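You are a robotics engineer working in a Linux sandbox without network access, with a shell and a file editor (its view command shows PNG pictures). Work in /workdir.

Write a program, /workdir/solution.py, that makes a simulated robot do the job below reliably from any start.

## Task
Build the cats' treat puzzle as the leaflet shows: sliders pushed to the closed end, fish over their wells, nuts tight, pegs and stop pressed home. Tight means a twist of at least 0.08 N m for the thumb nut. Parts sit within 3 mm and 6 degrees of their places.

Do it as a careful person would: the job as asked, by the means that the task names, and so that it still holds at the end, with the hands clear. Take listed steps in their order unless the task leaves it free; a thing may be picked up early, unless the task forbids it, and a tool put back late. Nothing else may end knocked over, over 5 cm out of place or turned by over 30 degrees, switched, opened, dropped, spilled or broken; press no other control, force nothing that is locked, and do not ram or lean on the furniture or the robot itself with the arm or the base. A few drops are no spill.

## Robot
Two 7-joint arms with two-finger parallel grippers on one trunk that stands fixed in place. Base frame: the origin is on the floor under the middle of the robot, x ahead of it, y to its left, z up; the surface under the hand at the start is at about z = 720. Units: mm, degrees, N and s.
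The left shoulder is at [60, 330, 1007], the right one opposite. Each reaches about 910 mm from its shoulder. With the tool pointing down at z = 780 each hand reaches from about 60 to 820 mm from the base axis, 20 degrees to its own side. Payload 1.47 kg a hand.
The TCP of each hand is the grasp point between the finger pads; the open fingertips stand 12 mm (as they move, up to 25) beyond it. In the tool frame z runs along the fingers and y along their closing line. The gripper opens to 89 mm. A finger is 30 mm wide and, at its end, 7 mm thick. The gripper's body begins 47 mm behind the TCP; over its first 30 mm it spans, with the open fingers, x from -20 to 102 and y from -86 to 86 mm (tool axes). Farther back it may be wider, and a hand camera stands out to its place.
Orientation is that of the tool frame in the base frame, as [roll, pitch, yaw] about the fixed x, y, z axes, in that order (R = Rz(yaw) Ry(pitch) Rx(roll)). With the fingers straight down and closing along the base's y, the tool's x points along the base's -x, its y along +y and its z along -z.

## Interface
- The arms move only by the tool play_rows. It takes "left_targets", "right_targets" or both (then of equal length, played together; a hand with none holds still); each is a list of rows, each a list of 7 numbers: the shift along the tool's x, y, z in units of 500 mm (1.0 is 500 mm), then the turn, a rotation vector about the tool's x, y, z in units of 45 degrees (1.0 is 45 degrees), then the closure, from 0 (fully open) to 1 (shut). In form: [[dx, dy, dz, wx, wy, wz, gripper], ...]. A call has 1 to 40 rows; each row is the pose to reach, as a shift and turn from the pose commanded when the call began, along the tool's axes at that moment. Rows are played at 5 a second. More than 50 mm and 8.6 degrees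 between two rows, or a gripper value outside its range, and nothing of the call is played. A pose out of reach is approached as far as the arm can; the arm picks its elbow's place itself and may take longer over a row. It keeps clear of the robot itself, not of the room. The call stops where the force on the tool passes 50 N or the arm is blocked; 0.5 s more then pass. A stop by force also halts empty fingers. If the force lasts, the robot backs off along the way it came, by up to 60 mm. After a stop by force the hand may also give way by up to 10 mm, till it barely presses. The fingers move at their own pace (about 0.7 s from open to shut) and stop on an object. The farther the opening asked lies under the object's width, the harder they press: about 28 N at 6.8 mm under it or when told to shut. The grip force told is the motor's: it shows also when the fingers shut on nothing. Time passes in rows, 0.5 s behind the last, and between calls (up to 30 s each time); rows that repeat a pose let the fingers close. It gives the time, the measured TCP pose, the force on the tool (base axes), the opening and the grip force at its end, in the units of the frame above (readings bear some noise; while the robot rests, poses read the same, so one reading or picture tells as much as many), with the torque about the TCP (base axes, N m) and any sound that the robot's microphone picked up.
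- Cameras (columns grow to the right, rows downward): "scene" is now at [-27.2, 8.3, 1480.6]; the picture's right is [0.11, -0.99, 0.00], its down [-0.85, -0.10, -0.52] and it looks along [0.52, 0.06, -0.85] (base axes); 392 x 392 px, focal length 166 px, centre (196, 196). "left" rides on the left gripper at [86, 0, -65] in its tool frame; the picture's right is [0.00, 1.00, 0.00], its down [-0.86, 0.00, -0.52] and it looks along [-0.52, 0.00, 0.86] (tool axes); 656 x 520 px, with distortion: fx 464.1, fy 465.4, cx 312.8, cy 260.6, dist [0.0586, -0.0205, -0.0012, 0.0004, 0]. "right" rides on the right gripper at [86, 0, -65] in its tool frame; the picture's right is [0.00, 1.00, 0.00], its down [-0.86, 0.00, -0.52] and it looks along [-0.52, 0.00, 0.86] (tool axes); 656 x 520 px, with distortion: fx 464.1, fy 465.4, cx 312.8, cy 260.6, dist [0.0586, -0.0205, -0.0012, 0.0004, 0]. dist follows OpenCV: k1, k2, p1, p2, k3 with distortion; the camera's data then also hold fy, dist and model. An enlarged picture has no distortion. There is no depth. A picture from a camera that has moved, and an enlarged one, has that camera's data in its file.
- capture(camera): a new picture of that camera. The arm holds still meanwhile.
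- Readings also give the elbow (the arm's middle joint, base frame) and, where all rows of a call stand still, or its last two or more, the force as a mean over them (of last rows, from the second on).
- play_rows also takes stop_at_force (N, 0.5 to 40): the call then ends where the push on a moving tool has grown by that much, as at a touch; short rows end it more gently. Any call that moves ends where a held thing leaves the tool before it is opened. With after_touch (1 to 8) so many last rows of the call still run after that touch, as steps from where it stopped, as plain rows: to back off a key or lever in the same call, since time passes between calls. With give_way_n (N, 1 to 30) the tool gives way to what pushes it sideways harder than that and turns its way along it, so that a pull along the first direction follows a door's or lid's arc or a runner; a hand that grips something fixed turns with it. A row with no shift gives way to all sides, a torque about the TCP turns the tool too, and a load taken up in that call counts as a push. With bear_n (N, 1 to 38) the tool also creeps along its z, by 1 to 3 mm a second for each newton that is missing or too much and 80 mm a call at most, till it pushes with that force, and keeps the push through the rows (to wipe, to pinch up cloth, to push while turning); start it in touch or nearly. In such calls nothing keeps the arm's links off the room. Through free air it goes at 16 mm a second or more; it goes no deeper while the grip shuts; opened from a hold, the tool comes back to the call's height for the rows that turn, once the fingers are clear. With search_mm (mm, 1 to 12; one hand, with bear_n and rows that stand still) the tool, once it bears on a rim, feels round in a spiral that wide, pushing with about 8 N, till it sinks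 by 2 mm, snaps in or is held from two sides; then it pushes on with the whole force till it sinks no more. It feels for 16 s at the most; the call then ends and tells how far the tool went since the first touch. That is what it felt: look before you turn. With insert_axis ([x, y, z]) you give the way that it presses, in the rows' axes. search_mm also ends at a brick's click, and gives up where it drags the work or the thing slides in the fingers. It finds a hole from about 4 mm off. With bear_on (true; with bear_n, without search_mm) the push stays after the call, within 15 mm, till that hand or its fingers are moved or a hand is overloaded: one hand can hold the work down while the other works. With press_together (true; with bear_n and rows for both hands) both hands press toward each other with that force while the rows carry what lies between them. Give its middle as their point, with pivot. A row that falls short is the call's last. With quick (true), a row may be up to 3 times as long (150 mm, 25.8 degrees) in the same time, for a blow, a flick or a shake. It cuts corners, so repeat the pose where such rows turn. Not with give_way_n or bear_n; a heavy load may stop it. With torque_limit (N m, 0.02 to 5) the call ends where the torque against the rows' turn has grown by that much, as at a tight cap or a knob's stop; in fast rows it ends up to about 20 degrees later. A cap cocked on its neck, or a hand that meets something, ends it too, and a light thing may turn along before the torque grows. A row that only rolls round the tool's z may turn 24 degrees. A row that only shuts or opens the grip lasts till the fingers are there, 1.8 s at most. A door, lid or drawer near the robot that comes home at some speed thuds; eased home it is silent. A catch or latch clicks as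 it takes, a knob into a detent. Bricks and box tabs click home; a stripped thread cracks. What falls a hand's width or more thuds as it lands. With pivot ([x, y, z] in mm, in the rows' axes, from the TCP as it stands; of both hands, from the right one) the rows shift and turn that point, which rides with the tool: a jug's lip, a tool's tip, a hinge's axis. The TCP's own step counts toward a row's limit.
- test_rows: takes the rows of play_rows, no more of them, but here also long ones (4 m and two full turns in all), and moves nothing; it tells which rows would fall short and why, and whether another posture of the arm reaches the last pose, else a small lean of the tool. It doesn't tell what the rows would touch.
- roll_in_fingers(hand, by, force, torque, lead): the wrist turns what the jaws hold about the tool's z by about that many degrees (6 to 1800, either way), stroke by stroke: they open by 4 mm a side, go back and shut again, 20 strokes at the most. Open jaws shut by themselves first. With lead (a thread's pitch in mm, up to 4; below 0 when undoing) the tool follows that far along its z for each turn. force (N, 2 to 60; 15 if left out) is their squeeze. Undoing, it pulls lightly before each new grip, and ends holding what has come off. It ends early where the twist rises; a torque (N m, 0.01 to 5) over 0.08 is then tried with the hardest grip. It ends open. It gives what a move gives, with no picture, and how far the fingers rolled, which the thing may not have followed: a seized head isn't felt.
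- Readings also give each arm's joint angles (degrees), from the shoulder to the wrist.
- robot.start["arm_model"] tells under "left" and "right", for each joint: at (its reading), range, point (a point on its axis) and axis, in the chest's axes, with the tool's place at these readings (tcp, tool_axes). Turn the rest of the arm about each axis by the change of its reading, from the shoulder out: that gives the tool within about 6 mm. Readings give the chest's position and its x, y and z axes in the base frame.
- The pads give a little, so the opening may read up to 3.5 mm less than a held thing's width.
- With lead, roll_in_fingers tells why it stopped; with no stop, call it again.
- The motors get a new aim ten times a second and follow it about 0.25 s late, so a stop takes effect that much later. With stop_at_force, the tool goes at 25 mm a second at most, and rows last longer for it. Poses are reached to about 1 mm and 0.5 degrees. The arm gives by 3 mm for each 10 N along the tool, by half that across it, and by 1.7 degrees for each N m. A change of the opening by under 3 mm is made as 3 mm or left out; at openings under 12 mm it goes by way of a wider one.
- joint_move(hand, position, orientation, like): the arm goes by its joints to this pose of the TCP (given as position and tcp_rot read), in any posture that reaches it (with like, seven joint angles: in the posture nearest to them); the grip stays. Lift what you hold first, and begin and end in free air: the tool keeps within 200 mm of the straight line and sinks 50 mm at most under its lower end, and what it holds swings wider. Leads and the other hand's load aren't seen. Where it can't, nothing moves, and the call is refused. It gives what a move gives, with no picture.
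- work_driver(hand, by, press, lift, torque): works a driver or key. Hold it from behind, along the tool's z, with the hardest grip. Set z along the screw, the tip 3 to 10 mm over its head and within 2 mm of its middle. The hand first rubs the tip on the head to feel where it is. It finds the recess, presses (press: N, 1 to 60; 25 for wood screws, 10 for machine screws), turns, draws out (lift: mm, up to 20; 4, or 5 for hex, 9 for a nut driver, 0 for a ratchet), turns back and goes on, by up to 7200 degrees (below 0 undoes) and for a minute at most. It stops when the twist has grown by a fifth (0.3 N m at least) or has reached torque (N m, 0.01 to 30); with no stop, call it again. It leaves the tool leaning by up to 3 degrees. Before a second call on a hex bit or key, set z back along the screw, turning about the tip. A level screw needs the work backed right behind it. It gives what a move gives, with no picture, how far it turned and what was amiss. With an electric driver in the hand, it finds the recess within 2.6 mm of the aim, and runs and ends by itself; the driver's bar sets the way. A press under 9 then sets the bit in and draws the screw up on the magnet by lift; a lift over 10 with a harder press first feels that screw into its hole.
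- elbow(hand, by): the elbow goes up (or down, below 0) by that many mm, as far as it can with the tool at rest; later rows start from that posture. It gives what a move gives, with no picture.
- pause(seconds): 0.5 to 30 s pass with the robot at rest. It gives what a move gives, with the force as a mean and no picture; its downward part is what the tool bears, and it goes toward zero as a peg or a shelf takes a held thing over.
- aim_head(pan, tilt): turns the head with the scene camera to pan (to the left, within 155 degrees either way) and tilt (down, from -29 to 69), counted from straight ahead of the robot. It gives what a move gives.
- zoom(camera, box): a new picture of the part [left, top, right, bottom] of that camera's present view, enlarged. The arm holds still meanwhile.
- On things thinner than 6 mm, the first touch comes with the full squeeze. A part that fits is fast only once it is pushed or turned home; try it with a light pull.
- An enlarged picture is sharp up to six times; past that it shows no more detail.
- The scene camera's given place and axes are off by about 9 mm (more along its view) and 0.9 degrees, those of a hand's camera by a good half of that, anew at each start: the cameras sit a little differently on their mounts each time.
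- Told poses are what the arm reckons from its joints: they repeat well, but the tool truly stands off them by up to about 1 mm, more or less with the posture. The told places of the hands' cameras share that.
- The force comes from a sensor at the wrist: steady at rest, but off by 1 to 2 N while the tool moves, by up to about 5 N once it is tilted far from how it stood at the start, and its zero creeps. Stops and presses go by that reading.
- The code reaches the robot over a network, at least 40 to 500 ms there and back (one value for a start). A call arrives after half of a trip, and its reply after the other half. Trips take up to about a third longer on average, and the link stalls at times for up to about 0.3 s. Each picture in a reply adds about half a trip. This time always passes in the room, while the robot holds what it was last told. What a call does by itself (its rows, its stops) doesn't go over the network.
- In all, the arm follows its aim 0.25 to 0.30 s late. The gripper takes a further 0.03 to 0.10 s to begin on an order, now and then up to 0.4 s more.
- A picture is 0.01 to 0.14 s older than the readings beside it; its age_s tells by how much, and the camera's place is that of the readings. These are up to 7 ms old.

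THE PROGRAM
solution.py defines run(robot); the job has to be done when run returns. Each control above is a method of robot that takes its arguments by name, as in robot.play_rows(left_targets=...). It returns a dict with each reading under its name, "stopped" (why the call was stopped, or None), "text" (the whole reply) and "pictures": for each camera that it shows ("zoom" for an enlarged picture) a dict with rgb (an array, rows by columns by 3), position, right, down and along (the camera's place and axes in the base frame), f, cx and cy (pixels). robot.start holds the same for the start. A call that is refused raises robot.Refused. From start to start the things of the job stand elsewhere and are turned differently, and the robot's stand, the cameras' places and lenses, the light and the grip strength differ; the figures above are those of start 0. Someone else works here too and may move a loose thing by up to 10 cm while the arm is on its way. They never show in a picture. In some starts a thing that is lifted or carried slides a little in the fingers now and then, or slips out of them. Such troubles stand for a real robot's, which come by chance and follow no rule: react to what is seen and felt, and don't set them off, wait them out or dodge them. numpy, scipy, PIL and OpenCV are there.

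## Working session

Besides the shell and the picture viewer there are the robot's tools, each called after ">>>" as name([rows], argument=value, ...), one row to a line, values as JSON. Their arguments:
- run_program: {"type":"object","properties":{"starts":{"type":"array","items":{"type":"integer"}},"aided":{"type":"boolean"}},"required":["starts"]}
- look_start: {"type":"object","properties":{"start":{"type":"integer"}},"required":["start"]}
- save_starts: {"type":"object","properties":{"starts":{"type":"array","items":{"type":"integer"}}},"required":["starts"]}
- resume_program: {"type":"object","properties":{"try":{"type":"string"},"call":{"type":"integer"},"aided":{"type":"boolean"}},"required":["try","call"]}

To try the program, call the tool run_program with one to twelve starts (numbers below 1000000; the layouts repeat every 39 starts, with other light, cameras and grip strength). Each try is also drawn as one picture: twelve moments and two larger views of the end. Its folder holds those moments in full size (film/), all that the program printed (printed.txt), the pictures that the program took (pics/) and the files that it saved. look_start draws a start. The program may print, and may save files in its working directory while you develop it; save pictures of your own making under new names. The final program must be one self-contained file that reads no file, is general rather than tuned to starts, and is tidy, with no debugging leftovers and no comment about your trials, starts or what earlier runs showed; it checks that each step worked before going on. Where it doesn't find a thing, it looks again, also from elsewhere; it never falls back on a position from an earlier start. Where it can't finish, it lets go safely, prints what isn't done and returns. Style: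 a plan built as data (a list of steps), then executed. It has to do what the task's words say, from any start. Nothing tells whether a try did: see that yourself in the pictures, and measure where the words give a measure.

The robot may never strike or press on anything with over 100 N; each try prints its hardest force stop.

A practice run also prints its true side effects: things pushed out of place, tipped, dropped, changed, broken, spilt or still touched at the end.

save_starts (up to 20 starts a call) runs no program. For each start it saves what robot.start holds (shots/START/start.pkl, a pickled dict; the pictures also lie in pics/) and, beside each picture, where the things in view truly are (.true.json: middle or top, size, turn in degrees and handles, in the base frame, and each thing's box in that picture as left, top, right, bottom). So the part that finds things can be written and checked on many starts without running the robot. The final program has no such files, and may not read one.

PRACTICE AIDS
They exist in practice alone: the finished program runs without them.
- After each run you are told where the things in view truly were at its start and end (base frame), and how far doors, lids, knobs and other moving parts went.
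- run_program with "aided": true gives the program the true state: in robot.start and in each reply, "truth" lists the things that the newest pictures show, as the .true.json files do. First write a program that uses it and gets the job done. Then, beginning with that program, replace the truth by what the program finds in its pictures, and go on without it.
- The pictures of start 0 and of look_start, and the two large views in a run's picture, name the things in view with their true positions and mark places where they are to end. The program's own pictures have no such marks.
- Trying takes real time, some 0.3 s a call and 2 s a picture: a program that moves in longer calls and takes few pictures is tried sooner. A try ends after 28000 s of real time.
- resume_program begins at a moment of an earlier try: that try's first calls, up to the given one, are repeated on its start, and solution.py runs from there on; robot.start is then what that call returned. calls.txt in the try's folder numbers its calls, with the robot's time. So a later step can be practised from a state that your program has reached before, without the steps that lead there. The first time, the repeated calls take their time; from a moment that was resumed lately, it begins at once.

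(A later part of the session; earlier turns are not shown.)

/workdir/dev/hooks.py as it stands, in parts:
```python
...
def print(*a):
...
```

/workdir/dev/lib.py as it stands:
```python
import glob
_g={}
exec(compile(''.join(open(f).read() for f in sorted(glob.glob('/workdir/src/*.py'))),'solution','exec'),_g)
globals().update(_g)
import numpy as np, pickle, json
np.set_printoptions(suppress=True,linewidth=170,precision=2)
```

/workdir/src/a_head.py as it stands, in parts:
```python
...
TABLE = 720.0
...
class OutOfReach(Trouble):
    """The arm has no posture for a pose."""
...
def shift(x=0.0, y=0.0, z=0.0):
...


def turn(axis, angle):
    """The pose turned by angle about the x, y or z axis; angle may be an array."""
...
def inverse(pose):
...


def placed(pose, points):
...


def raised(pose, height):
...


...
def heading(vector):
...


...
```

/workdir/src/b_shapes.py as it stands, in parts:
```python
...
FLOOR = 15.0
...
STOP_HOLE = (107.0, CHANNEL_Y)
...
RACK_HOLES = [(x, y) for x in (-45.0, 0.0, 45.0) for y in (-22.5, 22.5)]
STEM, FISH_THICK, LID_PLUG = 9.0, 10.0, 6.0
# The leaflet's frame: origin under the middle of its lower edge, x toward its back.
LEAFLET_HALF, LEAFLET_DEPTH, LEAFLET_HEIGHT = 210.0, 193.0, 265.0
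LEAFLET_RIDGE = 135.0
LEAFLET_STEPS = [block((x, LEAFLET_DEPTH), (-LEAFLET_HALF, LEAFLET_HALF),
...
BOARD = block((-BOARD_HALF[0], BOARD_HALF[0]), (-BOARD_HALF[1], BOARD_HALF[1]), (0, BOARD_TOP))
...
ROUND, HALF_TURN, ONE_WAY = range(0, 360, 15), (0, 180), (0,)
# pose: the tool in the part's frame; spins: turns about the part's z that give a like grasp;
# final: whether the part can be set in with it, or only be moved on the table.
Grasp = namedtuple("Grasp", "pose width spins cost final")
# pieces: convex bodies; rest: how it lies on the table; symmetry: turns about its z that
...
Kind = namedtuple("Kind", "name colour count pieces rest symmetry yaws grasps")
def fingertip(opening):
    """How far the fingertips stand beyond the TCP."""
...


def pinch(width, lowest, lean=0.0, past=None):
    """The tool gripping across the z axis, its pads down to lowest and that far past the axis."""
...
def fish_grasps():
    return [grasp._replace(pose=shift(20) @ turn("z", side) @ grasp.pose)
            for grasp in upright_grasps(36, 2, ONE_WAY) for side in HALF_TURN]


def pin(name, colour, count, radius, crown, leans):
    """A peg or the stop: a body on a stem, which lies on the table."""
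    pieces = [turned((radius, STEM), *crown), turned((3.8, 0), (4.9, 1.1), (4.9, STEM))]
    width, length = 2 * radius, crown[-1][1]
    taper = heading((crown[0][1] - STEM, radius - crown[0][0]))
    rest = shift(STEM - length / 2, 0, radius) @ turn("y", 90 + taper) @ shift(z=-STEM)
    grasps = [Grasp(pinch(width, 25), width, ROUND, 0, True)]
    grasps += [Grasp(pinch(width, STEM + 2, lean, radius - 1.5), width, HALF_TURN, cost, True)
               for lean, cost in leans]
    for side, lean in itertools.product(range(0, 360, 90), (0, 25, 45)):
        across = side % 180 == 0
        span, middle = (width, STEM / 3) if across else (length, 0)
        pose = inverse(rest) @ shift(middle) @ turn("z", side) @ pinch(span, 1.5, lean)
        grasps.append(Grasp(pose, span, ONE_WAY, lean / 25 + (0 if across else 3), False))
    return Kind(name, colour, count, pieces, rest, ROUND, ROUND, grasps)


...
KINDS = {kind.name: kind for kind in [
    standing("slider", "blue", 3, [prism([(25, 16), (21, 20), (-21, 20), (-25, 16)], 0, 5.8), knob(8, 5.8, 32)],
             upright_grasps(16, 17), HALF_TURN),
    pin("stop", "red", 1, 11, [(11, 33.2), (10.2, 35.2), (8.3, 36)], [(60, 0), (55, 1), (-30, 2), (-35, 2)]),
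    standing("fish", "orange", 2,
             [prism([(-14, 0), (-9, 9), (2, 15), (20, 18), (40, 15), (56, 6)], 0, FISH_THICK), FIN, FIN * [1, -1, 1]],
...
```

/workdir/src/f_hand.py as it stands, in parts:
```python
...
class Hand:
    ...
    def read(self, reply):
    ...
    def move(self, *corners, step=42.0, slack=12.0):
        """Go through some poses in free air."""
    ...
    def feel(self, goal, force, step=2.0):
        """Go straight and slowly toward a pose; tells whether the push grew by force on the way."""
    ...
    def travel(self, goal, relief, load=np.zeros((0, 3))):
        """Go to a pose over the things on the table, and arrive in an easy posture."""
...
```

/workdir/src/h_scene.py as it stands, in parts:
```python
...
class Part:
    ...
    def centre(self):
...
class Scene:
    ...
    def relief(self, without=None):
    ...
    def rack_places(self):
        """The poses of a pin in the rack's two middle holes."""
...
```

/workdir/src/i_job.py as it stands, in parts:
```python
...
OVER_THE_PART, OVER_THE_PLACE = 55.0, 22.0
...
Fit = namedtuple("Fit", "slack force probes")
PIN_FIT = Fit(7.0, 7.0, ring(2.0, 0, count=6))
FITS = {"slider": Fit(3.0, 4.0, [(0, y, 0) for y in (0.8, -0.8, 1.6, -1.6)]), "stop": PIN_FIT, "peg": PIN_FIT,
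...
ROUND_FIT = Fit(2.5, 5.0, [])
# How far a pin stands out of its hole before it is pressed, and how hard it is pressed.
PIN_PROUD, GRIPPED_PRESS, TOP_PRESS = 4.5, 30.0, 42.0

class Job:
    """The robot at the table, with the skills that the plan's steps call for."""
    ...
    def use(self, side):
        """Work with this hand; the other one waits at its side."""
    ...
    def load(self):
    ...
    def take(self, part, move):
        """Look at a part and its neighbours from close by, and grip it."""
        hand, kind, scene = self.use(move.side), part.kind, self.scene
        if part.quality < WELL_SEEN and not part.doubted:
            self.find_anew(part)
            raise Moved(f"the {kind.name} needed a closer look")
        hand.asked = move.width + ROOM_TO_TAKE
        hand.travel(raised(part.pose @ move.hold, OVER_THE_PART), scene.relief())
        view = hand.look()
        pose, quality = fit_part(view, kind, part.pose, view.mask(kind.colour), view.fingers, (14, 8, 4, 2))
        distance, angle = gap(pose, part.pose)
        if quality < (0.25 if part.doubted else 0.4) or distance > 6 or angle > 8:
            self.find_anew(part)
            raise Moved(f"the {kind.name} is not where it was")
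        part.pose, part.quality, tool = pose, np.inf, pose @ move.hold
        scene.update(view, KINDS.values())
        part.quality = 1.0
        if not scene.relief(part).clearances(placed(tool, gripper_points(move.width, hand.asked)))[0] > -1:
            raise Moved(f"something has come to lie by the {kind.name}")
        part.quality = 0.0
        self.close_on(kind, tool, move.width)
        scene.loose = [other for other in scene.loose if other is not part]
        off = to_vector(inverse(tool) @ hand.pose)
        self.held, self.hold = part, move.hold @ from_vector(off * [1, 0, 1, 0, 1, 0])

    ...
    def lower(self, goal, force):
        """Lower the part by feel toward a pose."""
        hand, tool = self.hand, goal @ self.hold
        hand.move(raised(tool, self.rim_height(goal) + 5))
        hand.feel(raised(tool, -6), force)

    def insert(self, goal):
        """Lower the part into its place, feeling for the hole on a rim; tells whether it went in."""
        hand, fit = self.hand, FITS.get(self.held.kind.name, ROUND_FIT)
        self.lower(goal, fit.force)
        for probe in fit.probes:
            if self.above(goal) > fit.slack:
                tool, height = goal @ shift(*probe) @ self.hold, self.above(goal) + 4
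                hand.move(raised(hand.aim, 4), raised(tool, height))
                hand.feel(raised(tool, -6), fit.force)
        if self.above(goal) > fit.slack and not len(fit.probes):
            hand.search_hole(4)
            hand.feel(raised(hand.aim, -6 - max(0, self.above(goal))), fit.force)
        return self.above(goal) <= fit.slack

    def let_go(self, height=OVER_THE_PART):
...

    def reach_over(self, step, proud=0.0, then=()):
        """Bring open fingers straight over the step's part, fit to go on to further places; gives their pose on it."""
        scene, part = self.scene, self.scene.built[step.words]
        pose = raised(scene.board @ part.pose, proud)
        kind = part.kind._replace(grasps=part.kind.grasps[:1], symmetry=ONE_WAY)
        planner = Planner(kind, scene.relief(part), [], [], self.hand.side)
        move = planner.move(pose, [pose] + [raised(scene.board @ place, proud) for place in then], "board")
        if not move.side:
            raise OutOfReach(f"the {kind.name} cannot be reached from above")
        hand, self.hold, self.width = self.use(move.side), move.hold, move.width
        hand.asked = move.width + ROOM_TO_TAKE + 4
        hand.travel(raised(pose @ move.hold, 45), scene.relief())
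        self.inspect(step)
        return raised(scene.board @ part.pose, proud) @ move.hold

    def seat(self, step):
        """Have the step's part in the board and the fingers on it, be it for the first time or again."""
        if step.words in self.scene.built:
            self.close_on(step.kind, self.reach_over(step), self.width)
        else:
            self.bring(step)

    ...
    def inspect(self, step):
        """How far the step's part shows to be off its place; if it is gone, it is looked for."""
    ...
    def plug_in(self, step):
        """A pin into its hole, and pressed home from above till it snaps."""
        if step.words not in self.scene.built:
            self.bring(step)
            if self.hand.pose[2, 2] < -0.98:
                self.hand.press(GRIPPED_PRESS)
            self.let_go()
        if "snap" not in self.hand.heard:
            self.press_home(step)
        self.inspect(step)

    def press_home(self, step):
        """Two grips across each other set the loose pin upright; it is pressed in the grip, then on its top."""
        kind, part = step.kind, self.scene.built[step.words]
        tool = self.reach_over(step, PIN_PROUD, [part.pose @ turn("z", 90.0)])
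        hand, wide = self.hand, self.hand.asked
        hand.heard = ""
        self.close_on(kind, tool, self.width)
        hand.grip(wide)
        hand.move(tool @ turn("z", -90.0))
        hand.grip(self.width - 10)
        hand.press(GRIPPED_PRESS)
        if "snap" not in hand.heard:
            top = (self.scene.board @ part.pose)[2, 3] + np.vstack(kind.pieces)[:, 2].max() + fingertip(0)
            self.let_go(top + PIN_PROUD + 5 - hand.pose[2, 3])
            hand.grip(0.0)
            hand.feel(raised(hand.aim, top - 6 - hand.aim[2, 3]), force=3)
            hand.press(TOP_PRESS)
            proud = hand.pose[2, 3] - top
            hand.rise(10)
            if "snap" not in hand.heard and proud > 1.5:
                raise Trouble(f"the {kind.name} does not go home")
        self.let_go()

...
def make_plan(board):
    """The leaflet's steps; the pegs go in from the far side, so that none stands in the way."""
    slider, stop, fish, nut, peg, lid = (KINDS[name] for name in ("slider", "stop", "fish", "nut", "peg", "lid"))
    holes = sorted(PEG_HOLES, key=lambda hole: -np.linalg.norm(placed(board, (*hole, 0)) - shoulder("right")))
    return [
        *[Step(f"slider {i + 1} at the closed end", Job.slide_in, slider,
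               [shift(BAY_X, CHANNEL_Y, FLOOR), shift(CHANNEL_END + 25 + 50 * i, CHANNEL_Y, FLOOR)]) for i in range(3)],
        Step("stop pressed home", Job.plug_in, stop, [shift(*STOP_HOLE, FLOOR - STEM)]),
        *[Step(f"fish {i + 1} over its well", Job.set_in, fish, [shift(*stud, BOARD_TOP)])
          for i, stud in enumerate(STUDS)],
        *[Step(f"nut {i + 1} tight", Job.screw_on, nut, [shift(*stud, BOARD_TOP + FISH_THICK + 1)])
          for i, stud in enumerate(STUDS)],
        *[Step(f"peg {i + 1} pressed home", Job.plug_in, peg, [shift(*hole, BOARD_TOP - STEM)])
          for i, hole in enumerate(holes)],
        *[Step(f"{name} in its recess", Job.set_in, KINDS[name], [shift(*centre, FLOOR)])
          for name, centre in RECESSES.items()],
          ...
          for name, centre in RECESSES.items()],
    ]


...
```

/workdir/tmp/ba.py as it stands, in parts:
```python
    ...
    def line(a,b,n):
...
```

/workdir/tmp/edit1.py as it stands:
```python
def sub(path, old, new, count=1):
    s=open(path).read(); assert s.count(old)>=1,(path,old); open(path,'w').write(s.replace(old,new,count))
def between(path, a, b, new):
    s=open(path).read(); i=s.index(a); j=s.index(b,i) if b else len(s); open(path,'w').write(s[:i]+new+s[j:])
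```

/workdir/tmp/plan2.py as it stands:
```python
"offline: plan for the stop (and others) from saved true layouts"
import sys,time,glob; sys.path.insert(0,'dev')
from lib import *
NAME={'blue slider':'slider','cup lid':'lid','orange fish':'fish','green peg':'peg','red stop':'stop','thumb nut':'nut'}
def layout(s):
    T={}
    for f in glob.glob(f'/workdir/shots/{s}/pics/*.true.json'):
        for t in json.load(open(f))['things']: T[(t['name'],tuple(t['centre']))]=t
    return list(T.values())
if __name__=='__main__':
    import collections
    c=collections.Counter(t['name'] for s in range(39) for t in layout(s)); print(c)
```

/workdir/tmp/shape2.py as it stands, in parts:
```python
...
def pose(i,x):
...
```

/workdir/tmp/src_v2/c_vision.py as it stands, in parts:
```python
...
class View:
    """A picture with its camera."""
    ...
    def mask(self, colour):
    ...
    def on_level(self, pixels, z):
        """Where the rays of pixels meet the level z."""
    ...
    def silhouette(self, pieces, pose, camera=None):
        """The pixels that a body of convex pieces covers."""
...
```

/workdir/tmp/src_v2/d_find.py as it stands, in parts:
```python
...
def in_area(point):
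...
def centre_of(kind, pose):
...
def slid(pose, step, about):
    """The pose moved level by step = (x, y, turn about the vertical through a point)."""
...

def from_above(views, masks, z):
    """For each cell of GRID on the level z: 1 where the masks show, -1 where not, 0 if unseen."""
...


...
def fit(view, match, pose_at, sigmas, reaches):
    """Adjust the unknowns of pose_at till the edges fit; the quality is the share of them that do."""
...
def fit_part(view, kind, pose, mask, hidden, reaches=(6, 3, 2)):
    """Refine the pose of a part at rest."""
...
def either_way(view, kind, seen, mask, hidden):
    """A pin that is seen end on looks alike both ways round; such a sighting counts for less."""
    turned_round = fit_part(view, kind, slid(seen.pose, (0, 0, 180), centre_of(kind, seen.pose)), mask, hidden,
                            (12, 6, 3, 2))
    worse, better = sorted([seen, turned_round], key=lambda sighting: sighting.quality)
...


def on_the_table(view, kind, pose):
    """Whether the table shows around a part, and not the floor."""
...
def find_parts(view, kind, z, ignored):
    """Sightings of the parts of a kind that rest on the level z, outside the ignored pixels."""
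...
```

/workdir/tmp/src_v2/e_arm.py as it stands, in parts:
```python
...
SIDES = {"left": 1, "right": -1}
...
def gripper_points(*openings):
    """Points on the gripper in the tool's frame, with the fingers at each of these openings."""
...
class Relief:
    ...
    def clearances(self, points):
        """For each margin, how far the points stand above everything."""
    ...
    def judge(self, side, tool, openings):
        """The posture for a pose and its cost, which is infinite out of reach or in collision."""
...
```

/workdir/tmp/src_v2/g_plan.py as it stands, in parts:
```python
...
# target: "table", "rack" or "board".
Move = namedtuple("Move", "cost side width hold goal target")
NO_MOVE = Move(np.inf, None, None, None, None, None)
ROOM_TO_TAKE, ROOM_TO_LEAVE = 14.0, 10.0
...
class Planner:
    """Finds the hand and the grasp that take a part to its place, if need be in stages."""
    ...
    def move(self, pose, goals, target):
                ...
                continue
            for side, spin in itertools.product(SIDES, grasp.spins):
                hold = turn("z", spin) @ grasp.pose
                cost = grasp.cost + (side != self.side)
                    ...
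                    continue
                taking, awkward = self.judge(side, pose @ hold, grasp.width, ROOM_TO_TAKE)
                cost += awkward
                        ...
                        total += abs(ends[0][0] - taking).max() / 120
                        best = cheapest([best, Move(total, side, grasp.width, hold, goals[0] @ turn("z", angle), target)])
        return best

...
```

View /workdir/tmp/a.png

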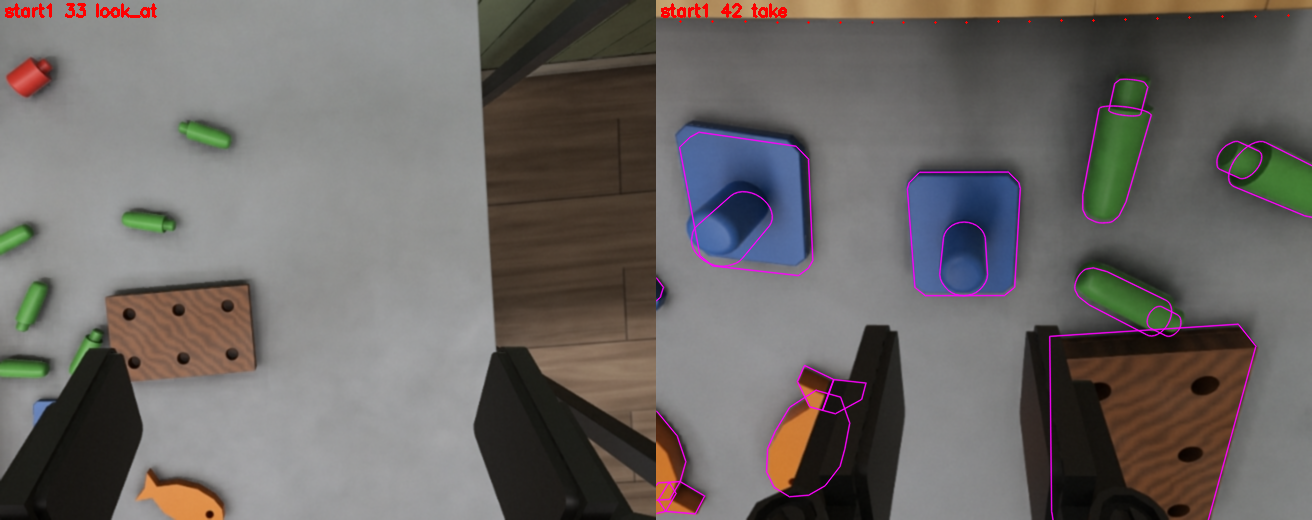

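```bash
cd /workdir && cat >> tmp/t8.py <<'EOF'
goal=s.board@shift(*STOP_HOLE,FLOOR-STEM); print('goal',goal[:3,3])
pl=Planner(kind,rel,[goal],s.rack_places(),'right')
for h in s.rack_places(): m=pl.move(h,[goal],'board'); print(h[:3,3],m.side,m.cost)
for side in SIDES:
    print(side,[round(float(pl.judge(side,goal@turn('z',a)@kind.grasps[0].pose,22,10)[1]),1) for a in range(0,360,30)])
    print(side,[round(float(pl.judge(side,s.rack_places()[0]@turn('z',a)@kind.grasps[0].pose,22,14)[1]),1) for a in range(0,360,30)])
print([rel.clearances(placed(goal@turn('z',a)@kind.grasps[0].pose,gripper_points(22,32)))[0].round() for a in range(0,360,30)])
EOF
OPENBLAS_NUM_THREADS=1 python tmp/t8.py | tail -9; python - <<'EOF'
import sys; sys.path.insert(0,'/workdir/tmp'); sys.path.insert(0,'/workdir/dev')
from plan2 import *
for s in range(39):
    L=layout(s); b=[t for t in L if t['name']=='puzzle board'][0]; B=shift(*b['centre'][:2],720)@turn('z',b['yaw'])
    pg=np.array([t['centre'] for t in L if t['name']=='green peg']).reshape(-1,3)
    print(s,b['centre'][:2],round(b['yaw']),placed(B,(*STOP_HOLE,0))[:2].round(),pg[:,1].mean().round(),end=' | ' if s%2==0 else '\n')
EOF
```

```text
32 45 36 [   2.    2.    2.    2. -117.] 0.2 [84. 84. 84. 84. 84.]
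goal [639.03 200.64 726.  ]
[ 651.46 -253.94  725.  ] None inf
[ 606.46 -253.9   725.  ] None inf
left [0.0, 0.0, 1.1, 2.7, 0.2, 0.0, 0.0, 0.0, 0.0, 0.0, 0.0, 0.0]
left [inf, inf, inf, inf, inf, inf, inf, inf, inf, inf, inf, inf]
right [inf, inf, inf, inf, inf, inf, inf, inf, inf, inf, inf, inf]
right [0.0, 0.0, 0.2, 2.7, 1.1, 0.0, 0.0, 0.0, 0.0, 0.0, 0.0, 0.0]
[np.float64(2.0), np.float64(2.0), np.float64(2.0), np.float64(2.0), np.float64(2.0), np.float64(2.0), np.float64(2.0), np.float64(2.0), np.float64(2.0), np.float64(2.0), np.float64(2.0), np.float64(2.0)]
0 [488.0, 85.0] -178 [378. 156.] -209.0 | 1 [555.0, 101.0] 85 [639. 201.] -153.0
2 [602.0, 138.0] -3 [705.  58.] -233.0 | 3 [539.0, 40.0] -93 [459. -63.] -293.0
4 [572.0, 69.0] 87 [652. 172.] -281.0 | 5 [520.0, -50.0] -90 [ 445. -157.] -254.0
6 [455.0, -12.0] -85 [ 390. -125.] -270.0 | 7 [549.0, -9.0] -89 [ 476. -117.] -298.0
8 [602.0, 48.0] -91 [525. -58.] -196.0 | 9 [528.0, 91.0] 91 [601. 199.] -274.0
10 [570.0, 100.0] -90 [495.  -7.] -263.0 | 11 [534.0, 90.0] 100 [589. 208.] -290.0
12 [520.0, 0.0] -90 [ 445. -107.] -365.0 | 13 [481.0, 113.0] 91 [554. 221.] -146.0
14 [464.0, 101.0] -90 [389.  -6.] -142.0 | 15 [441.0, 190.0] -83 [380.  75.] -38.0
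16 [447.0, 27.0] -102 [351. -62.] -217.0 | 17 [418.0, 170.0] 82 [507. 266.] -17.0
18 [554.0, 52.0] -90 [479. -55.] -268.0 | 19 [479.0, -2.0] -180 [372.  73.] -290.0
20 [530.0, 166.0] -85 [465.  53.] -262.0 | 21 [567.0, -40.0] -89 [ 494. -148.] -270.0
22 [489.0, 61.0] 84 [575. 160.] -263.0 | 23 [506.0, 40.0] -75 [461. -83.] -363.0
24 [620.0, 0.0] -90 [ 545. -107.] -310.0 | 25 [512.0, 61.0] -88 [441. -49.] -252.0
26 [461.0, 126.0] -89 [388.  18.] -133.0 | 27 [562.0, 35.0] -88 [491. -75.] -216.0
28 [570.0, 50.0] -90 [495. -57.] -177.0 | 29 [421.0, 41.0] -8 [517. -48.] -250.0
30 [564.0, 30.0] -89 [491. -78.] -218.0 | 31 [533.0, 83.0] 88 [612. 187.] -154.0
32 [540.0, 98.0] -88 [469. -12.] -220.0 | 33 [481.0, 49.0] 176 [379. 131.] -176.0
34 [501.0, -74.0] -91 [ 424. -180.] -293.0 | 35 [620.0, -50.0] -90 [ 545. -157.] -234.0
36 [567.0, 63.0] -89 [494. -45.] -135.0 | 37 [533.0, -100.0] -90 [ 458. -207.] -298.0
38 [536.0, 32.0] -108 [432. -47.] -280.0 | 
```

```bash
cd /workdir && python - <<'EOF'
import sys; sys.path.insert(0,'/workdir/tmp')
from edit1 import *
p='src/b_shapes.py'
sub(p,'''    grasps = [Grasp(pinch(width, 25), width, ROUND, 0, True)]
''','''    grasps = [Grasp(pinch(width, 25), width, ROUND, 0, True)]
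    grasps += [Grasp(pinch(width, 21.5, lean, past), width, ROUND, lean / 10, True) for lean, past in ((20, 24), (35, 21))]
''')
sub(p,"STEM, FISH_THICK, LID_PLUG = 9.0, 10.0, 6.0\n","STEM, FISH_THICK, LID_PLUG = 9.0, 10.0, 6.0\n# How far a pin stands out of its hole in the board before it is pressed home.\nPIN_PROUD = 4.0\n")
p='src/i_job.py'
sub(p,"PIN_FIT = Fit(7.0, 7.0,","PIN_FIT = Fit(3.0, 7.0,")
sub(p,'''# How far a pin stands out of its hole before it is pressed, and how hard it is pressed.
PIN_PROUD, GRIPPED_PRESS, TOP_PRESS = 4.5, 30.0, 42.0''','GRIPPED_PRESS, TOP_PRESS = 30.0, 42.0')
between(p,'    def reach_over(','    def seat(','''    def reach_over(self, step, turns=(0.0,)):
        """Bring open fingers straight over the step's part, fit to turn about it; gives their pose on it."""
        scene, part = self.scene, self.scene.built[step.words]
        poses = [scene.board @ part.pose @ turn("z", angle) for angle in turns]
        kind = part.kind._replace(grasps=part.kind.grasps[:1], symmetry=ONE_WAY)
        move = Planner(kind, scene.relief(part), [], [], self.hand.side).move(poses[0], poses, "board")
        if not move.side:
            raise OutOfReach(f"the {kind.name} cannot be reached from above")
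        hand, self.hold, self.width = self.use(move.side), move.hold, move.width
        hand.asked = move.width + ROOM_TO_TAKE + 4
        hand.travel(raised(poses[0] @ move.hold, 45), scene.relief())
        self.inspect(step)
        return scene.board @ part.pose @ move.hold

''')
sub(p,"self.reach_over(step, PIN_PROUD, [part.pose @ turn(\"z\", 90.0)])","self.reach_over(step, turns=(0.0, 90.0))")
sub(p,'''            top = (self.scene.board @ part.pose)[2, 3] + np.vstack(kind.pieces)[:, 2].max() + fingertip(0)
            self.let_go(top + PIN_PROUD + 5 - hand.pose[2, 3])''','''            top = TABLE + part.pose[2, 3] - PIN_PROUD + np.vstack(kind.pieces)[:, 2].max() + fingertip(0)
            self.let_go(top + PIN_PROUD + 6 - hand.pose[2, 3])''')
sub(p,'''            self.press_home(step)
        self.inspect(step)''','''            self.press_home(step)
        self.scene.built[step.words].pose = raised(step.places[0], -PIN_PROUD)
        self.inspect(step)''')
sub(p,"FLOOR - STEM)])","FLOOR - STEM + PIN_PROUD)])")
sub(p,"BOARD_TOP - STEM)])","BOARD_TOP - STEM + PIN_PROUD)])")
sub(p,'''        hand.feel(raised(tool, -6), force)

    def insert''','''        hand.feel(raised(tool, -10), force)

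    def insert''')
sub(p,"hand.feel(raised(tool, -6), fit.force)","hand.feel(raised(tool, -10), fit.force)")
sub('tmp/t7.py',"FLOOR-STEM)","FLOOR-STEM+4)")
EOF
OPENBLAS_NUM_THREADS=1 python tmp/t7.py
```

```text
012_start1 [ 870.41 -149.66  731.  ] rack [ 628.96 -253.92  720.  ] 89.93926185728292
   0 122 None None inf -> right table 20.8 90 19.5s
   45 167 None None inf -> None None inf None 1.3s
   90 -148 right rack 10.7 60 0.8s
   135 -103 None None inf -> None None inf None 1.2s
   180 -58 None None inf -> right table 20.8 90 20.9s
   225 -13 None None inf -> None None inf None 1.2s
   270 32 None None inf -> right table 17.9 135 21.0s
   315 77 None None inf -> None None inf None 1.1s
012_start8 [ 788.09 -255.1   731.  ] rack [ 680.19 -303.82  720.  ] 90.03897339950439
   0 84 None None inf -> right table 16.4 115 17.8s
   45 129 right rack 8.7 55 0.6s
   90 174 right rack 8.5 60 0.5s
   135 -141 right rack 6.5 60 0.4s
   180 -96 right rack 9.1 60 0.5s
   225 -51 None None inf -> right table 14.1 115 8.0s
   270 -6 None None inf -> right table 14.9 115 7.7s
   315 39 None None inf -> right table 15.0 115 7.0s
012_start10 [ 731.3  -226.16  731.  ] rack [ 629.28 -253.7   720.  ] 89.48715456482473
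   0 -84 right rack 6.3 60 0.4s
   45 -39 None None inf -> right table 13.5 90 2.7s
   90 6 None None inf -> right table 13.4 90 2.7s
   135 51 None None inf -> right table 13.2 90 2.7s
   180 96 right rack 6.7 60 0.4s
   225 141 right rack 6.8 60 0.4s
   270 -174 right rack 7.7 60 0.4s
   315 -129 right rack 6.9 60 0.4s
```

```bash
cd /workdir && cat > tmp/t9.py <<'EOF'
import sys; sys.path.insert(0,'/workdir/tmp'); sys.path.insert(0,'/workdir/dev')
from plan2 import *
out=[]
for s in range(39):
    st=pickle.load(open(f'shots/{s}/start.pkl','rb')); L=layout(s)
    b=[t for t in L if t['name']=='puzzle board'][0]; B=shift(*b['centre'][:2],720)@turn('z',b['yaw'])
    views=[View(st['pictures'][c]) for c in ('right','left','scene')]
    res={}
    for kn in ('stop','peg','nut','rack'):
        k=KINDS[kn]; got=[]
        for v in views[:2]:
            ig=v.silhouette([BOARD],B)
            for p,q in find_parts(v,k,TABLE,ig):
                c=centre_of(k,p)
                if q>.3 and all(np.linalg.norm(c-centre_of(k,g))>25 for g in got) and on_the_table(v,k,p): got.append(p)
        res[kn]=got
    v=views[2]; rough={}
    for kn in ('stop','peg'):
        n,lab,bx,mid=cv2.connectedComponentsWithStats((v.mask(KINDS[kn].colour)&~v.silhouette([BOARD],B)).view('u1'))
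        P=[v.on_level(mid[i],728)[0] for i in range(1,n) if 3<bx[i,4]<120]
        rough[kn]=[p[:2].round() for p in P if in_area(p) and p[1]<100 and p[0]<1000]
    f=lambda kn:' '.join(f'({centre_of(KINDS[kn],p)[0]:.0f},{centre_of(KINDS[kn],p)[1]:.0f}'+(f',{heading(p[:3,2]):.0f})' if kn in('stop','peg') else ')') for p in res[kn])
    far=[p for p in rough['peg'] if np.hypot(p[0]-60,p[1]+330)>740]
    print(s,'stop',f('stop') or [tuple(map(int,p)) for p in rough['stop']][:3],'rack',f('rack'),'far pegs',[tuple(map(int,p)) for p in far][:4])
EOF
OPENBLAS_NUM_THREADS=1 python tmp/t9.py
```

```text
0 stop (675,-229,-15) rack (534,-254) far pegs []
1 stop (853,-151,126) rack (625,-256) far pegs []
2 stop (698,-78,176) rack (688,-262) far pegs [(938, -599), (871, -417), (795, -43)]
3 stop (730,-210,167) rack (629,-363) far pegs []
4 stop (649,-148,167) rack (554,-358) far pegs []
5 stop (683,-3,31) rack (582,-402) far pegs []
6 stop (757,-274,-160) rack (526,-355) far pegs []
7 stop (713,-326,56) rack (626,-352) far pegs []
8 stop (788,-258,86) rack (678,-306) far pegs []
9 stop [(777, -374)] rack (629,-299) far pegs []
10 stop (732,-232,-82) rack (631,-259) far pegs []
11 stop (717,-338,0) rack (627,-247) far pegs [(892, -603), (817, -600)]
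12 stop (727,-306,19) rack (581,-351) far pegs []
13 stop (630,-145,105) rack (578,-252) far pegs [(693, 66)]
14 stop [(713, -219)] rack (524,-256) far pegs []
15 stop [(734, -258)] rack (576,-244) far pegs [(863, -679)]
16 stop (794,-298,72) rack  far pegs []
17 stop (712,-144,156) rack (577,-198) far pegs [(733, 61)]
18 stop (710,-261,54) rack (638,-307) far pegs []
19 stop (527,-232,97) rack (583,-357) far pegs []
20 stop (791,-143,-66) rack (624,-202) far pegs []
21 stop (726,-252,-178) rack (632,-403) far pegs []
22 stop (614,-174,-13) rack (526,-303) far pegs [(999, -646), (906, -672), (858, -637), (812, -605)]
23 stop (711,-401,65) rack (585,-349) far pegs []
24 stop (766,-272,92) rack (683,-360) far pegs []
25 stop (662,-256,-50) rack (582,-298) far pegs [(698, 51)]
26 stop (789,-305,105) rack (619,-251) far pegs [(774, -124), (730, 22)]
27 stop (714,-166,9) rack (628,-304) far pegs [(798, -217)]
28 stop (744,-215,-4) rack (636,-304) far pegs [(966, -670), (914, -633), (817, -622), (769, -3)]
29 stop (632,-75,-69) rack (534,-361) far pegs []
30 stop (734,-282,-177) rack (639,-308) far pegs [(716, 46)]
31 stop (705,80,174) rack (627,-258) far pegs [(969, -618), (884, -565), (877, -634), (808, -199)]
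32 stop (723,-81,127) rack (634,-303) far pegs [(817, -291)]
33 stop (687,-235,-64) rack (587,-261) far pegs [(796, -117)]
34 stop (724,-176,140) rack (628,-403) far pegs []
35 stop (783,-166,-165) rack (677,-404) far pegs [(887, -243), (812, -17)]
36 stop (741,99,-99) rack (620,-330) far pegs [(723, 11)]
37 stop [(692, -585)] rack (575,-451) far pegs [(812, -442)]
38 stop (672,-234,66) rack (640,-366) far pegs []
```

```bash
cd /workdir && python - <<'EOF'
import sys; sys.path.insert(0,'/workdir/tmp')
from edit1 import *
p='src/b_shapes.py'
between(p,'    for side, lean in itertools.product(range(0, 360, 90), (0, 25, 45)):','    return Kind(name, colour, count, pieces, rest, ROUND','''    for side, (lean, askew) in itertools.product(range(0, 360, 90), LYING_GRASPS):
        across = side % 180 == 0
        span, middle = (width, STEM / 3) if across else (length, 0)
        pose = inverse(rest) @ shift(middle) @ turn("z", side + askew) @ pinch(span, 1.5, lean)
        if across or not askew:
            grasps.append(Grasp(pose, span, ONE_WAY, lean / 25 + abs(askew) / 4 + (0 if across else 3), False))
''')
sub(p,'''def pin(name''','''# The leans with which a lying pin is moved on the table; one gripped askew turns into line.
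LYING_GRASPS = [(0, 0), (25, 0), (45, 0), (60, 0), (55, 20), (55, -20)]


def pin(name''')
EOF
cat > tmp/t10.py <<'EOF'
exec(open('tmp/t8.py').read().split('print(s.leaflet')[0])
for spot in [part.centre(),(800,-300,731),(850,-250,731),(760,-30,731),(900,-400,731)]:
    o=[]
    for yaw in range(0,180,10):
        pose=shift(*spot[:2],720)@turn('z',yaw)@kind.rest
        o.append(min(g.cost+rel.judge(side,pose@turn('z',sp)@g.pose,(g.width,g.width+14))[1] for g in kind.grasps if not g.final for sp in g.spins for side in SIDES))
    print(np.round(spot),np.round(o))
EOF
OPENBLAS_NUM_THREADS=1 python tmp/t10.py
```

```text
[ 870. -150.  731.] [ 9.  8.  5.  2.  3.  5.  8. 10. inf inf inf  8.  6.  6.  8. inf inf 19.]
[ 800 -300  731] [inf inf inf inf inf inf inf inf inf inf inf inf inf 15. 15. 15. 16. inf]
[ 850 -250  731] [1. 1. 1. 2. 2. 2. 5. 6. 5. 4. 4. 4. 4. 5. 5. 3. 2. 2.]
[760 -30 731] [1. 1. 1. 1. 1. 1. 1. 1. 4. 4. 4. 4. 1. 1. 1. 1. 1. 1.]
[ 900 -400  731] [ 2.  3.  4.  7.  9. 10.  7.  5.  5.  5.  5.  7. 10.  8.  6.  3.  2.  2.]
```

```bash
cd /workdir && python - <<'EOF'
import sys; sys.path.insert(0,'/workdir/tmp')
from edit1 import *
p='src/b_shapes.py'
sub(p,'turn("z", side + askew) @','turn("z", side) @')
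sub(p,'(0 if across else 3), False))','(0 if across else 3), False, askew))')
sub(p,'''# final: whether the part can be set in with it, or only be moved on the table.
Grasp = namedtuple("Grasp", "pose width spins cost final")''','''# final: whether the part can be set in with it, or only be moved on the table;
# askew: how far the closing fingers turn a lying pin into line.
Grasp = namedtuple("Grasp", "pose width spins cost final askew", defaults=[0])''')
sub(p,'# The leans with which a lying pin is moved on the table; one gripped askew turns into line.','# The lean and askew with which a lying pin is moved on the table.')
p='src/d_find.py'
sub(p,'''def from_above(''','''def twisted(kind, pose, angle):
    """The pose of a part after a turn about the vertical through its middle."""
    return slid(pose, (0, 0, angle), centre_of(kind, pose)) if angle else pose


def from_above(''')
sub(p,'''fit_part(view, kind, slid(seen.pose, (0, 0, 180), centre_of(kind, seen.pose)), mask, hidden,
                            (12, 6, 3, 2))''','''fit_part(view, kind, twisted(kind, seen.pose, 180), mask, hidden, (12, 6, 3, 2))''')
p='src/g_plan.py'
sub(p,'''"cost side width hold goal target")
NO_MOVE = Move(np.inf, None, None, None, None, None)''','''"cost side grasp hold goal target")
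NO_MOVE = Move(np.inf, None, None, None, None, None)''')
sub(p,'''            for side, spin in itertools.product(SIDES, grasp.spins):
''','''            in_line = twisted(self.kind, pose, grasp.askew)
            for side, spin in itertools.product(SIDES, grasp.spins):
''')
sub(p,'self.judge(side, pose @ hold, grasp.width, ROOM_TO_TAKE)','self.judge(side, in_line @ hold, grasp.width, ROOM_TO_TAKE)')
sub(p,'Move(total, side, grasp.width, hold,','Move(total, side, grasp, hold,')
p='src/i_job.py'
s=open(p).read(); s=s.replace('move.width','move.grasp.width'); open(p,'w').write(s)
sub(p,'raised(part.pose @ move.hold, OVER_THE_PART)','raised(twisted(kind, part.pose, move.grasp.askew) @ move.hold, OVER_THE_PART)')
sub(p,'pose, np.inf, pose @ move.hold','pose, np.inf, twisted(kind, pose, move.grasp.askew) @ move.hold')
EOF
sed -n '/    def take(/,/    def close_on/p' src/i_job.py; OPENBLAS_NUM_THREADS=1 python tmp/t7.py | head -9
cat > tmp/x_press.py <<'EOF'
_ph = Job.press_home
def _ph2(j, step):
    global GRIPPED_PRESS
    GRIPPED_PRESS = 6.0 if step.words.startswith('peg 3') else 30.0
    _ph(j, step)
Job.press_home = _ph2
EOF
python dev/build.py "w.startswith('stop') or w[:5] in ('peg 1','peg 2','peg 3','peg 4')" tmp/x_press.py && python dev/undef.py
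```

```text
    def take(self, part, move):
        """Look at a part and its neighbours from close by, and grip it."""
        hand, kind, scene = self.use(move.side), part.kind, self.scene
        if part.quality < WELL_SEEN and not part.doubted:
            self.find_anew(part)
            raise Moved(f"the {kind.name} needed a closer look")
        hand.asked = move.grasp.width + ROOM_TO_TAKE
        hand.travel(raised(twisted(kind, part.pose, move.grasp.askew) @ move.hold, OVER_THE_PART), scene.relief())
        view = hand.look()
        pose, quality = fit_part(view, kind, part.pose, view.mask(kind.colour), view.fingers, (14, 8, 4, 2))
        distance, angle = gap(pose, part.pose)
        if quality < (0.25 if part.doubted else 0.4) or distance > 6 or angle > 8:
            self.find_anew(part)
            raise Moved(f"the {kind.name} is not where it was")
        part.pose, part.quality, tool = pose, np.inf, twisted(kind, pose, move.grasp.askew) @ move.hold
        scene.update(view, KINDS.values())
        part.quality = 1.0
        if not scene.relief(part).clearances(placed(tool, gripper_points(move.grasp.width, hand.asked)))[0] > -1:
            raise Moved(f"something has come to lie by the {kind.name}")
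        part.quality = 0.0
        self.close_on(kind, tool, move.grasp.width)
        scene.loose = [other for other in scene.loose if other is not part]
        off = to_vector(inverse(tool) @ hand.pose)
        self.held, self.hold = part, move.hold @ from_vector(off * [1, 0, 1, 0, 1, 0])

    def close_on(self, kind, tool, width):
012_start1 [ 870.41 -149.66  731.  ] rack [ 628.96 -253.92  720.  ] 89.93926185728292
   0 122 None None inf -> right table 20.8 90 22.3s
   45 167 None None inf -> right table 34.3 35 22.2s
   90 -148 right rack 10.7 60 0.9s
   135 -103 None None inf -> right table 28.3 35 21.4s
   180 -58 None None inf -> right table 20.8 90 24.3s
   225 -13 None None inf -> None None inf None 1.5s
   270 32 None None inf -> right table 17.9 135 23.3s
   315 77 None None inf -> None None inf None 1.4s
1905 lines
undefined {}
unused ['__getattr__', '_', '_PICS']
```

>>> run_program(starts=[1,19,36], aided=true)

```text
start 1: the program ran to its end; ended at 639 s after 317 calls; force stops 0; side effects: none; picture: runs/013_start1/film.png
truly, at the start (base frame, mm): puzzle board middle [555.0, 101.0, 744.0], turned 85.0 degrees; blue slider middle [409.0, -133.0, 736.0], turned -80.0 degrees; blue slider middle [480.0, -112.0, 736.0], turned -103.0 degrees; blue slider middle [556.0, -134.0, 736.0], turned -95.0 degrees; teal cup middle [380.0, 127.0, 747.0], turned 21.0 degrees; cup lid middle [398.0, 335.0, 733.0], turned -178.0 degrees; yellow cup middle [438.0, 526.0, 741.0], turned -145.0 degrees; cup lid middle [398.0, 423.0, 733.0], turned -60.0 degrees; pink cup middle [374.0, 228.0, 736.0], turned -97.0 degrees; cup lid middle [602.0, 418.0, 733.0], turned 8.0 degrees; orange fish middle [383.0, -243.0, 725.0], turned -91.0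 degrees; orange fish middle [469.0, -240.0, 725.0], turned 62.0 degrees; green peg middle [735.0, -235.0, 728.0], turned 77.0 degrees; green peg middle [727.0, -106.0, 728.0], turned -67.0 degrees; green peg middle [620.0, -165.0, 728.0], turned 146.0 degrees; green peg middle [610.0, -105.0, 728.0], turned -99.0 degrees
truly, at the end (base frame, mm): puzzle board middle [555.0, 101.0, 744.0], turned 85.0 degrees; blue slider middle [409.0, -133.0, 736.0], turned -80.0 degrees; blue slider middle [480.0, -112.0, 736.0], turned -103.0 degrees; blue slider middle [556.0, -134.0, 736.0], turned -95.0 degrees; teal cup middle [380.0, 127.0, 747.0], turned 21.0 degrees; cup lid middle [398.0, 335.0, 733.0], turned -178.0 degrees; yellow cup middle [438.0, 526.0, 741.0], turned -145.0 degrees; cup lid middle [398.0, 423.0, 733.0], turned -60.0 degrees; pink cup middle [374.0, 228.0, 736.0], turned -97.0 degrees; cup lid middle [602.0, 418.0, 733.0], turned 8.0 degrees; orange fish middle [383.0, -243.0, 725.0], turned -91.0 degrees; orange fish middle [469.0, -240.0, 725.0], turned 62.0 degrees; green peg middle [591.0, 231.0, 764.0], turned -125.0 degrees; green peg middle [541.0, 235.0, 764.0], turned -124.0 degrees; green peg middle [492.0, 239.0, 764.0], turned -157.0 degrees; thumb nut middle [604.0, 331.0, 728.0], turned -20.0 degrees
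peg 3 pressed home: the right hand did not arrive: stopped in row 16 (right hand): the held thing left the tool; the commanded pose is now the measured one
peg 4 pressed home: the left hand did not arrive: stopped in row 4 (left hand): the held thing left the tool; the commanded pose is now the measured one
The puzzle is built.
sim 639 real 1647

start 19: the program ran to its end; ended at 488 s after 295 calls; force stops 0; side effects: none; picture: runs/013_start19/film.png
truly, at the start (base frame, mm): puzzle board middle [479.0, -2.0, 744.0], turned -180.0 degrees; blue slider middle [326.0, -181.0, 736.0], turned -97.0 degrees; blue slider middle [401.0, -168.0, 736.0], turned -87.0 degrees; blue slider middle [451.0, -250.0, 736.0], turned -121.0 degrees; teal cup middle [677.0, 280.0, 747.0], turned 108.0 degrees; cup lid middle [320.0, 282.0, 733.0], turned -130.0 degrees; yellow cup middle [417.0, 214.0, 741.0], turned -136.0 degrees; cup lid middle [395.0, 294.0, 733.0], turned -89.0 degrees; pink cup middle [389.0, 381.0, 736.0], turned 139.0 degrees; cup lid middle [561.0, 312.0, 733.0], turned -84.0 degrees; orange fish middle [356.0, -403.0, 725.0], turned 152.0 degrees; orange fish middle [484.0, -391.0, 725.0], turned -92.0 degrees; green peg middle [631.0, -158.0, 728.0], turned -87.0 degrees; green peg middle [752.0, -390.0, 728.0], turned -126.0 degrees; green peg middle [680.0, -204.0, 728.0], turned 46.0 degrees; green peg middle [669.0, -410.0, 728.0], turned 20.0 degrees
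truly, at the end (base frame, mm): puzzle board middle [479.0, -2.0, 744.0], turned -180.0 degrees; blue slider middle [326.0, -181.0, 736.0], turned -97.0 degrees; blue slider middle [401.0, -168.0, 736.0], turned -87.0 degrees; blue slider middle [451.0, -250.0, 736.0], turned -121.0 degrees; teal cup middle [677.0, 280.0, 747.0], turned 108.0 degrees; cup lid middle [320.0, 282.0, 733.0], turned -130.0 degrees; yellow cup middle [417.0, 214.0, 741.0], turned -136.0 degrees; cup lid middle [395.0, 294.0, 733.0], turned -89.0 degrees; pink cup middle [389.0, 381.0, 736.0], turned 139.0 degrees; cup lid middle [561.0, 312.0, 733.0], turned -84.0 degrees; orange fish middle [356.0, -403.0, 725.0], turned 152.0 degrees; orange fish middle [484.0, -391.0, 725.0], turned -92.0 degrees; green peg middle [393.0, 23.0, 765.0], turned 109.0 degrees; green peg middle [393.0, -28.0, 764.0], turned -14.0 degrees; green peg middle [394.0, -77.0, 764.0], turned 0.0 degrees; green peg middle [347.0, 22.0, 764.0], turned 120.0 degrees
peg 4 pressed home: the right hand did not arrive: stopped in row 3 (right hand): the held thing left the tool; the commanded pose is now the measured one
The puzzle is built.
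sim 488 real 1339

start 36: the program ran to its end; ended at 721 s after 480 calls; force stops 0; side effects: none; picture: runs/013_start36/film.png
truly, at the start (base frame, mm): puzzle board middle [567.0, 63.0, 744.0], turned -89.0 degrees; blue slider middle [378.0, -170.0, 736.0], turned -82.0 degrees; blue slider middle [493.0, -142.0, 736.0], turned -86.0 degrees; blue slider middle [603.0, -200.0, 736.0], turned -93.0 degrees; teal cup middle [498.0, 430.0, 747.0], turned -60.0 degrees; cup lid middle [416.0, 414.0, 733.0], turned -72.0 degrees; yellow cup middle [394.0, 137.0, 741.0], turned 41.0 degrees; cup lid middle [417.0, 315.0, 733.0], turned -115.0 degrees; pink cup middle [530.0, 517.0, 736.0], turned -81.0 degrees; cup lid middle [677.0, 390.0, 733.0], turned -76.0 degrees; orange fish middle [405.0, -412.0, 725.0], turned 143.0 degrees; orange fish middle [481.0, -263.0, 725.0], turned 78.0 degrees; green peg middle [743.0, -163.0, 728.0], turned -59.0 degrees; green peg middle [748.0, -244.0, 728.0], turned 170.0 degrees; green peg middle [590.0, -135.0, 728.0], turned -18.0 degrees; green peg middle [734.0, 3.0, 728.0], turned 146.0 degrees
truly, at the end (base frame, mm): puzzle board middle [567.0, 63.0, 744.0], turned -89.0 degrees; blue slider middle [378.0, -170.0, 736.0], turned -82.0 degrees; blue slider middle [493.0, -142.0, 736.0], turned -86.0 degrees; blue slider middle [603.0, -200.0, 736.0], turned -93.0 degrees; teal cup middle [498.0, 430.0, 747.0], turned -60.0 degrees; cup lid middle [416.0, 414.0, 733.0], turned -72.0 degrees; yellow cup middle [394.0, 137.0, 741.0], turned 41.0 degrees; cup lid middle [417.0, 315.0, 733.0], turned -115.0 degrees; pink cup middle [530.0, 517.0, 736.0], turned -81.0 degrees; cup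 lid middle [677.0, 390.0, 733.0], turned -76.0 degrees; orange fish middle [405.0, -412.0, 725.0], turned 143.0 degrees; orange fish middle [481.0, -263.0, 725.0], turned 78.0 degrees; green peg middle [593.0, -21.0, 764.0], turned 128.0 degrees; green peg middle [643.0, -67.0, 764.0], turned -150.0 degrees; green peg middle [642.0, -21.0, 764.0], turned 103.0 degrees; green peg middle [592.0, -68.0, 764.0], turned -124.0 degrees
peg 1 pressed home: the peg does not go in
peg 1 pressed home: the peg does not go in
peg 1 pressed home: the right hand did not arrive: stopped in row 6 (right hand): the held thing left the tool; the commanded pose is now the measured one
The puzzle is built.
sim 721 real 2102
```

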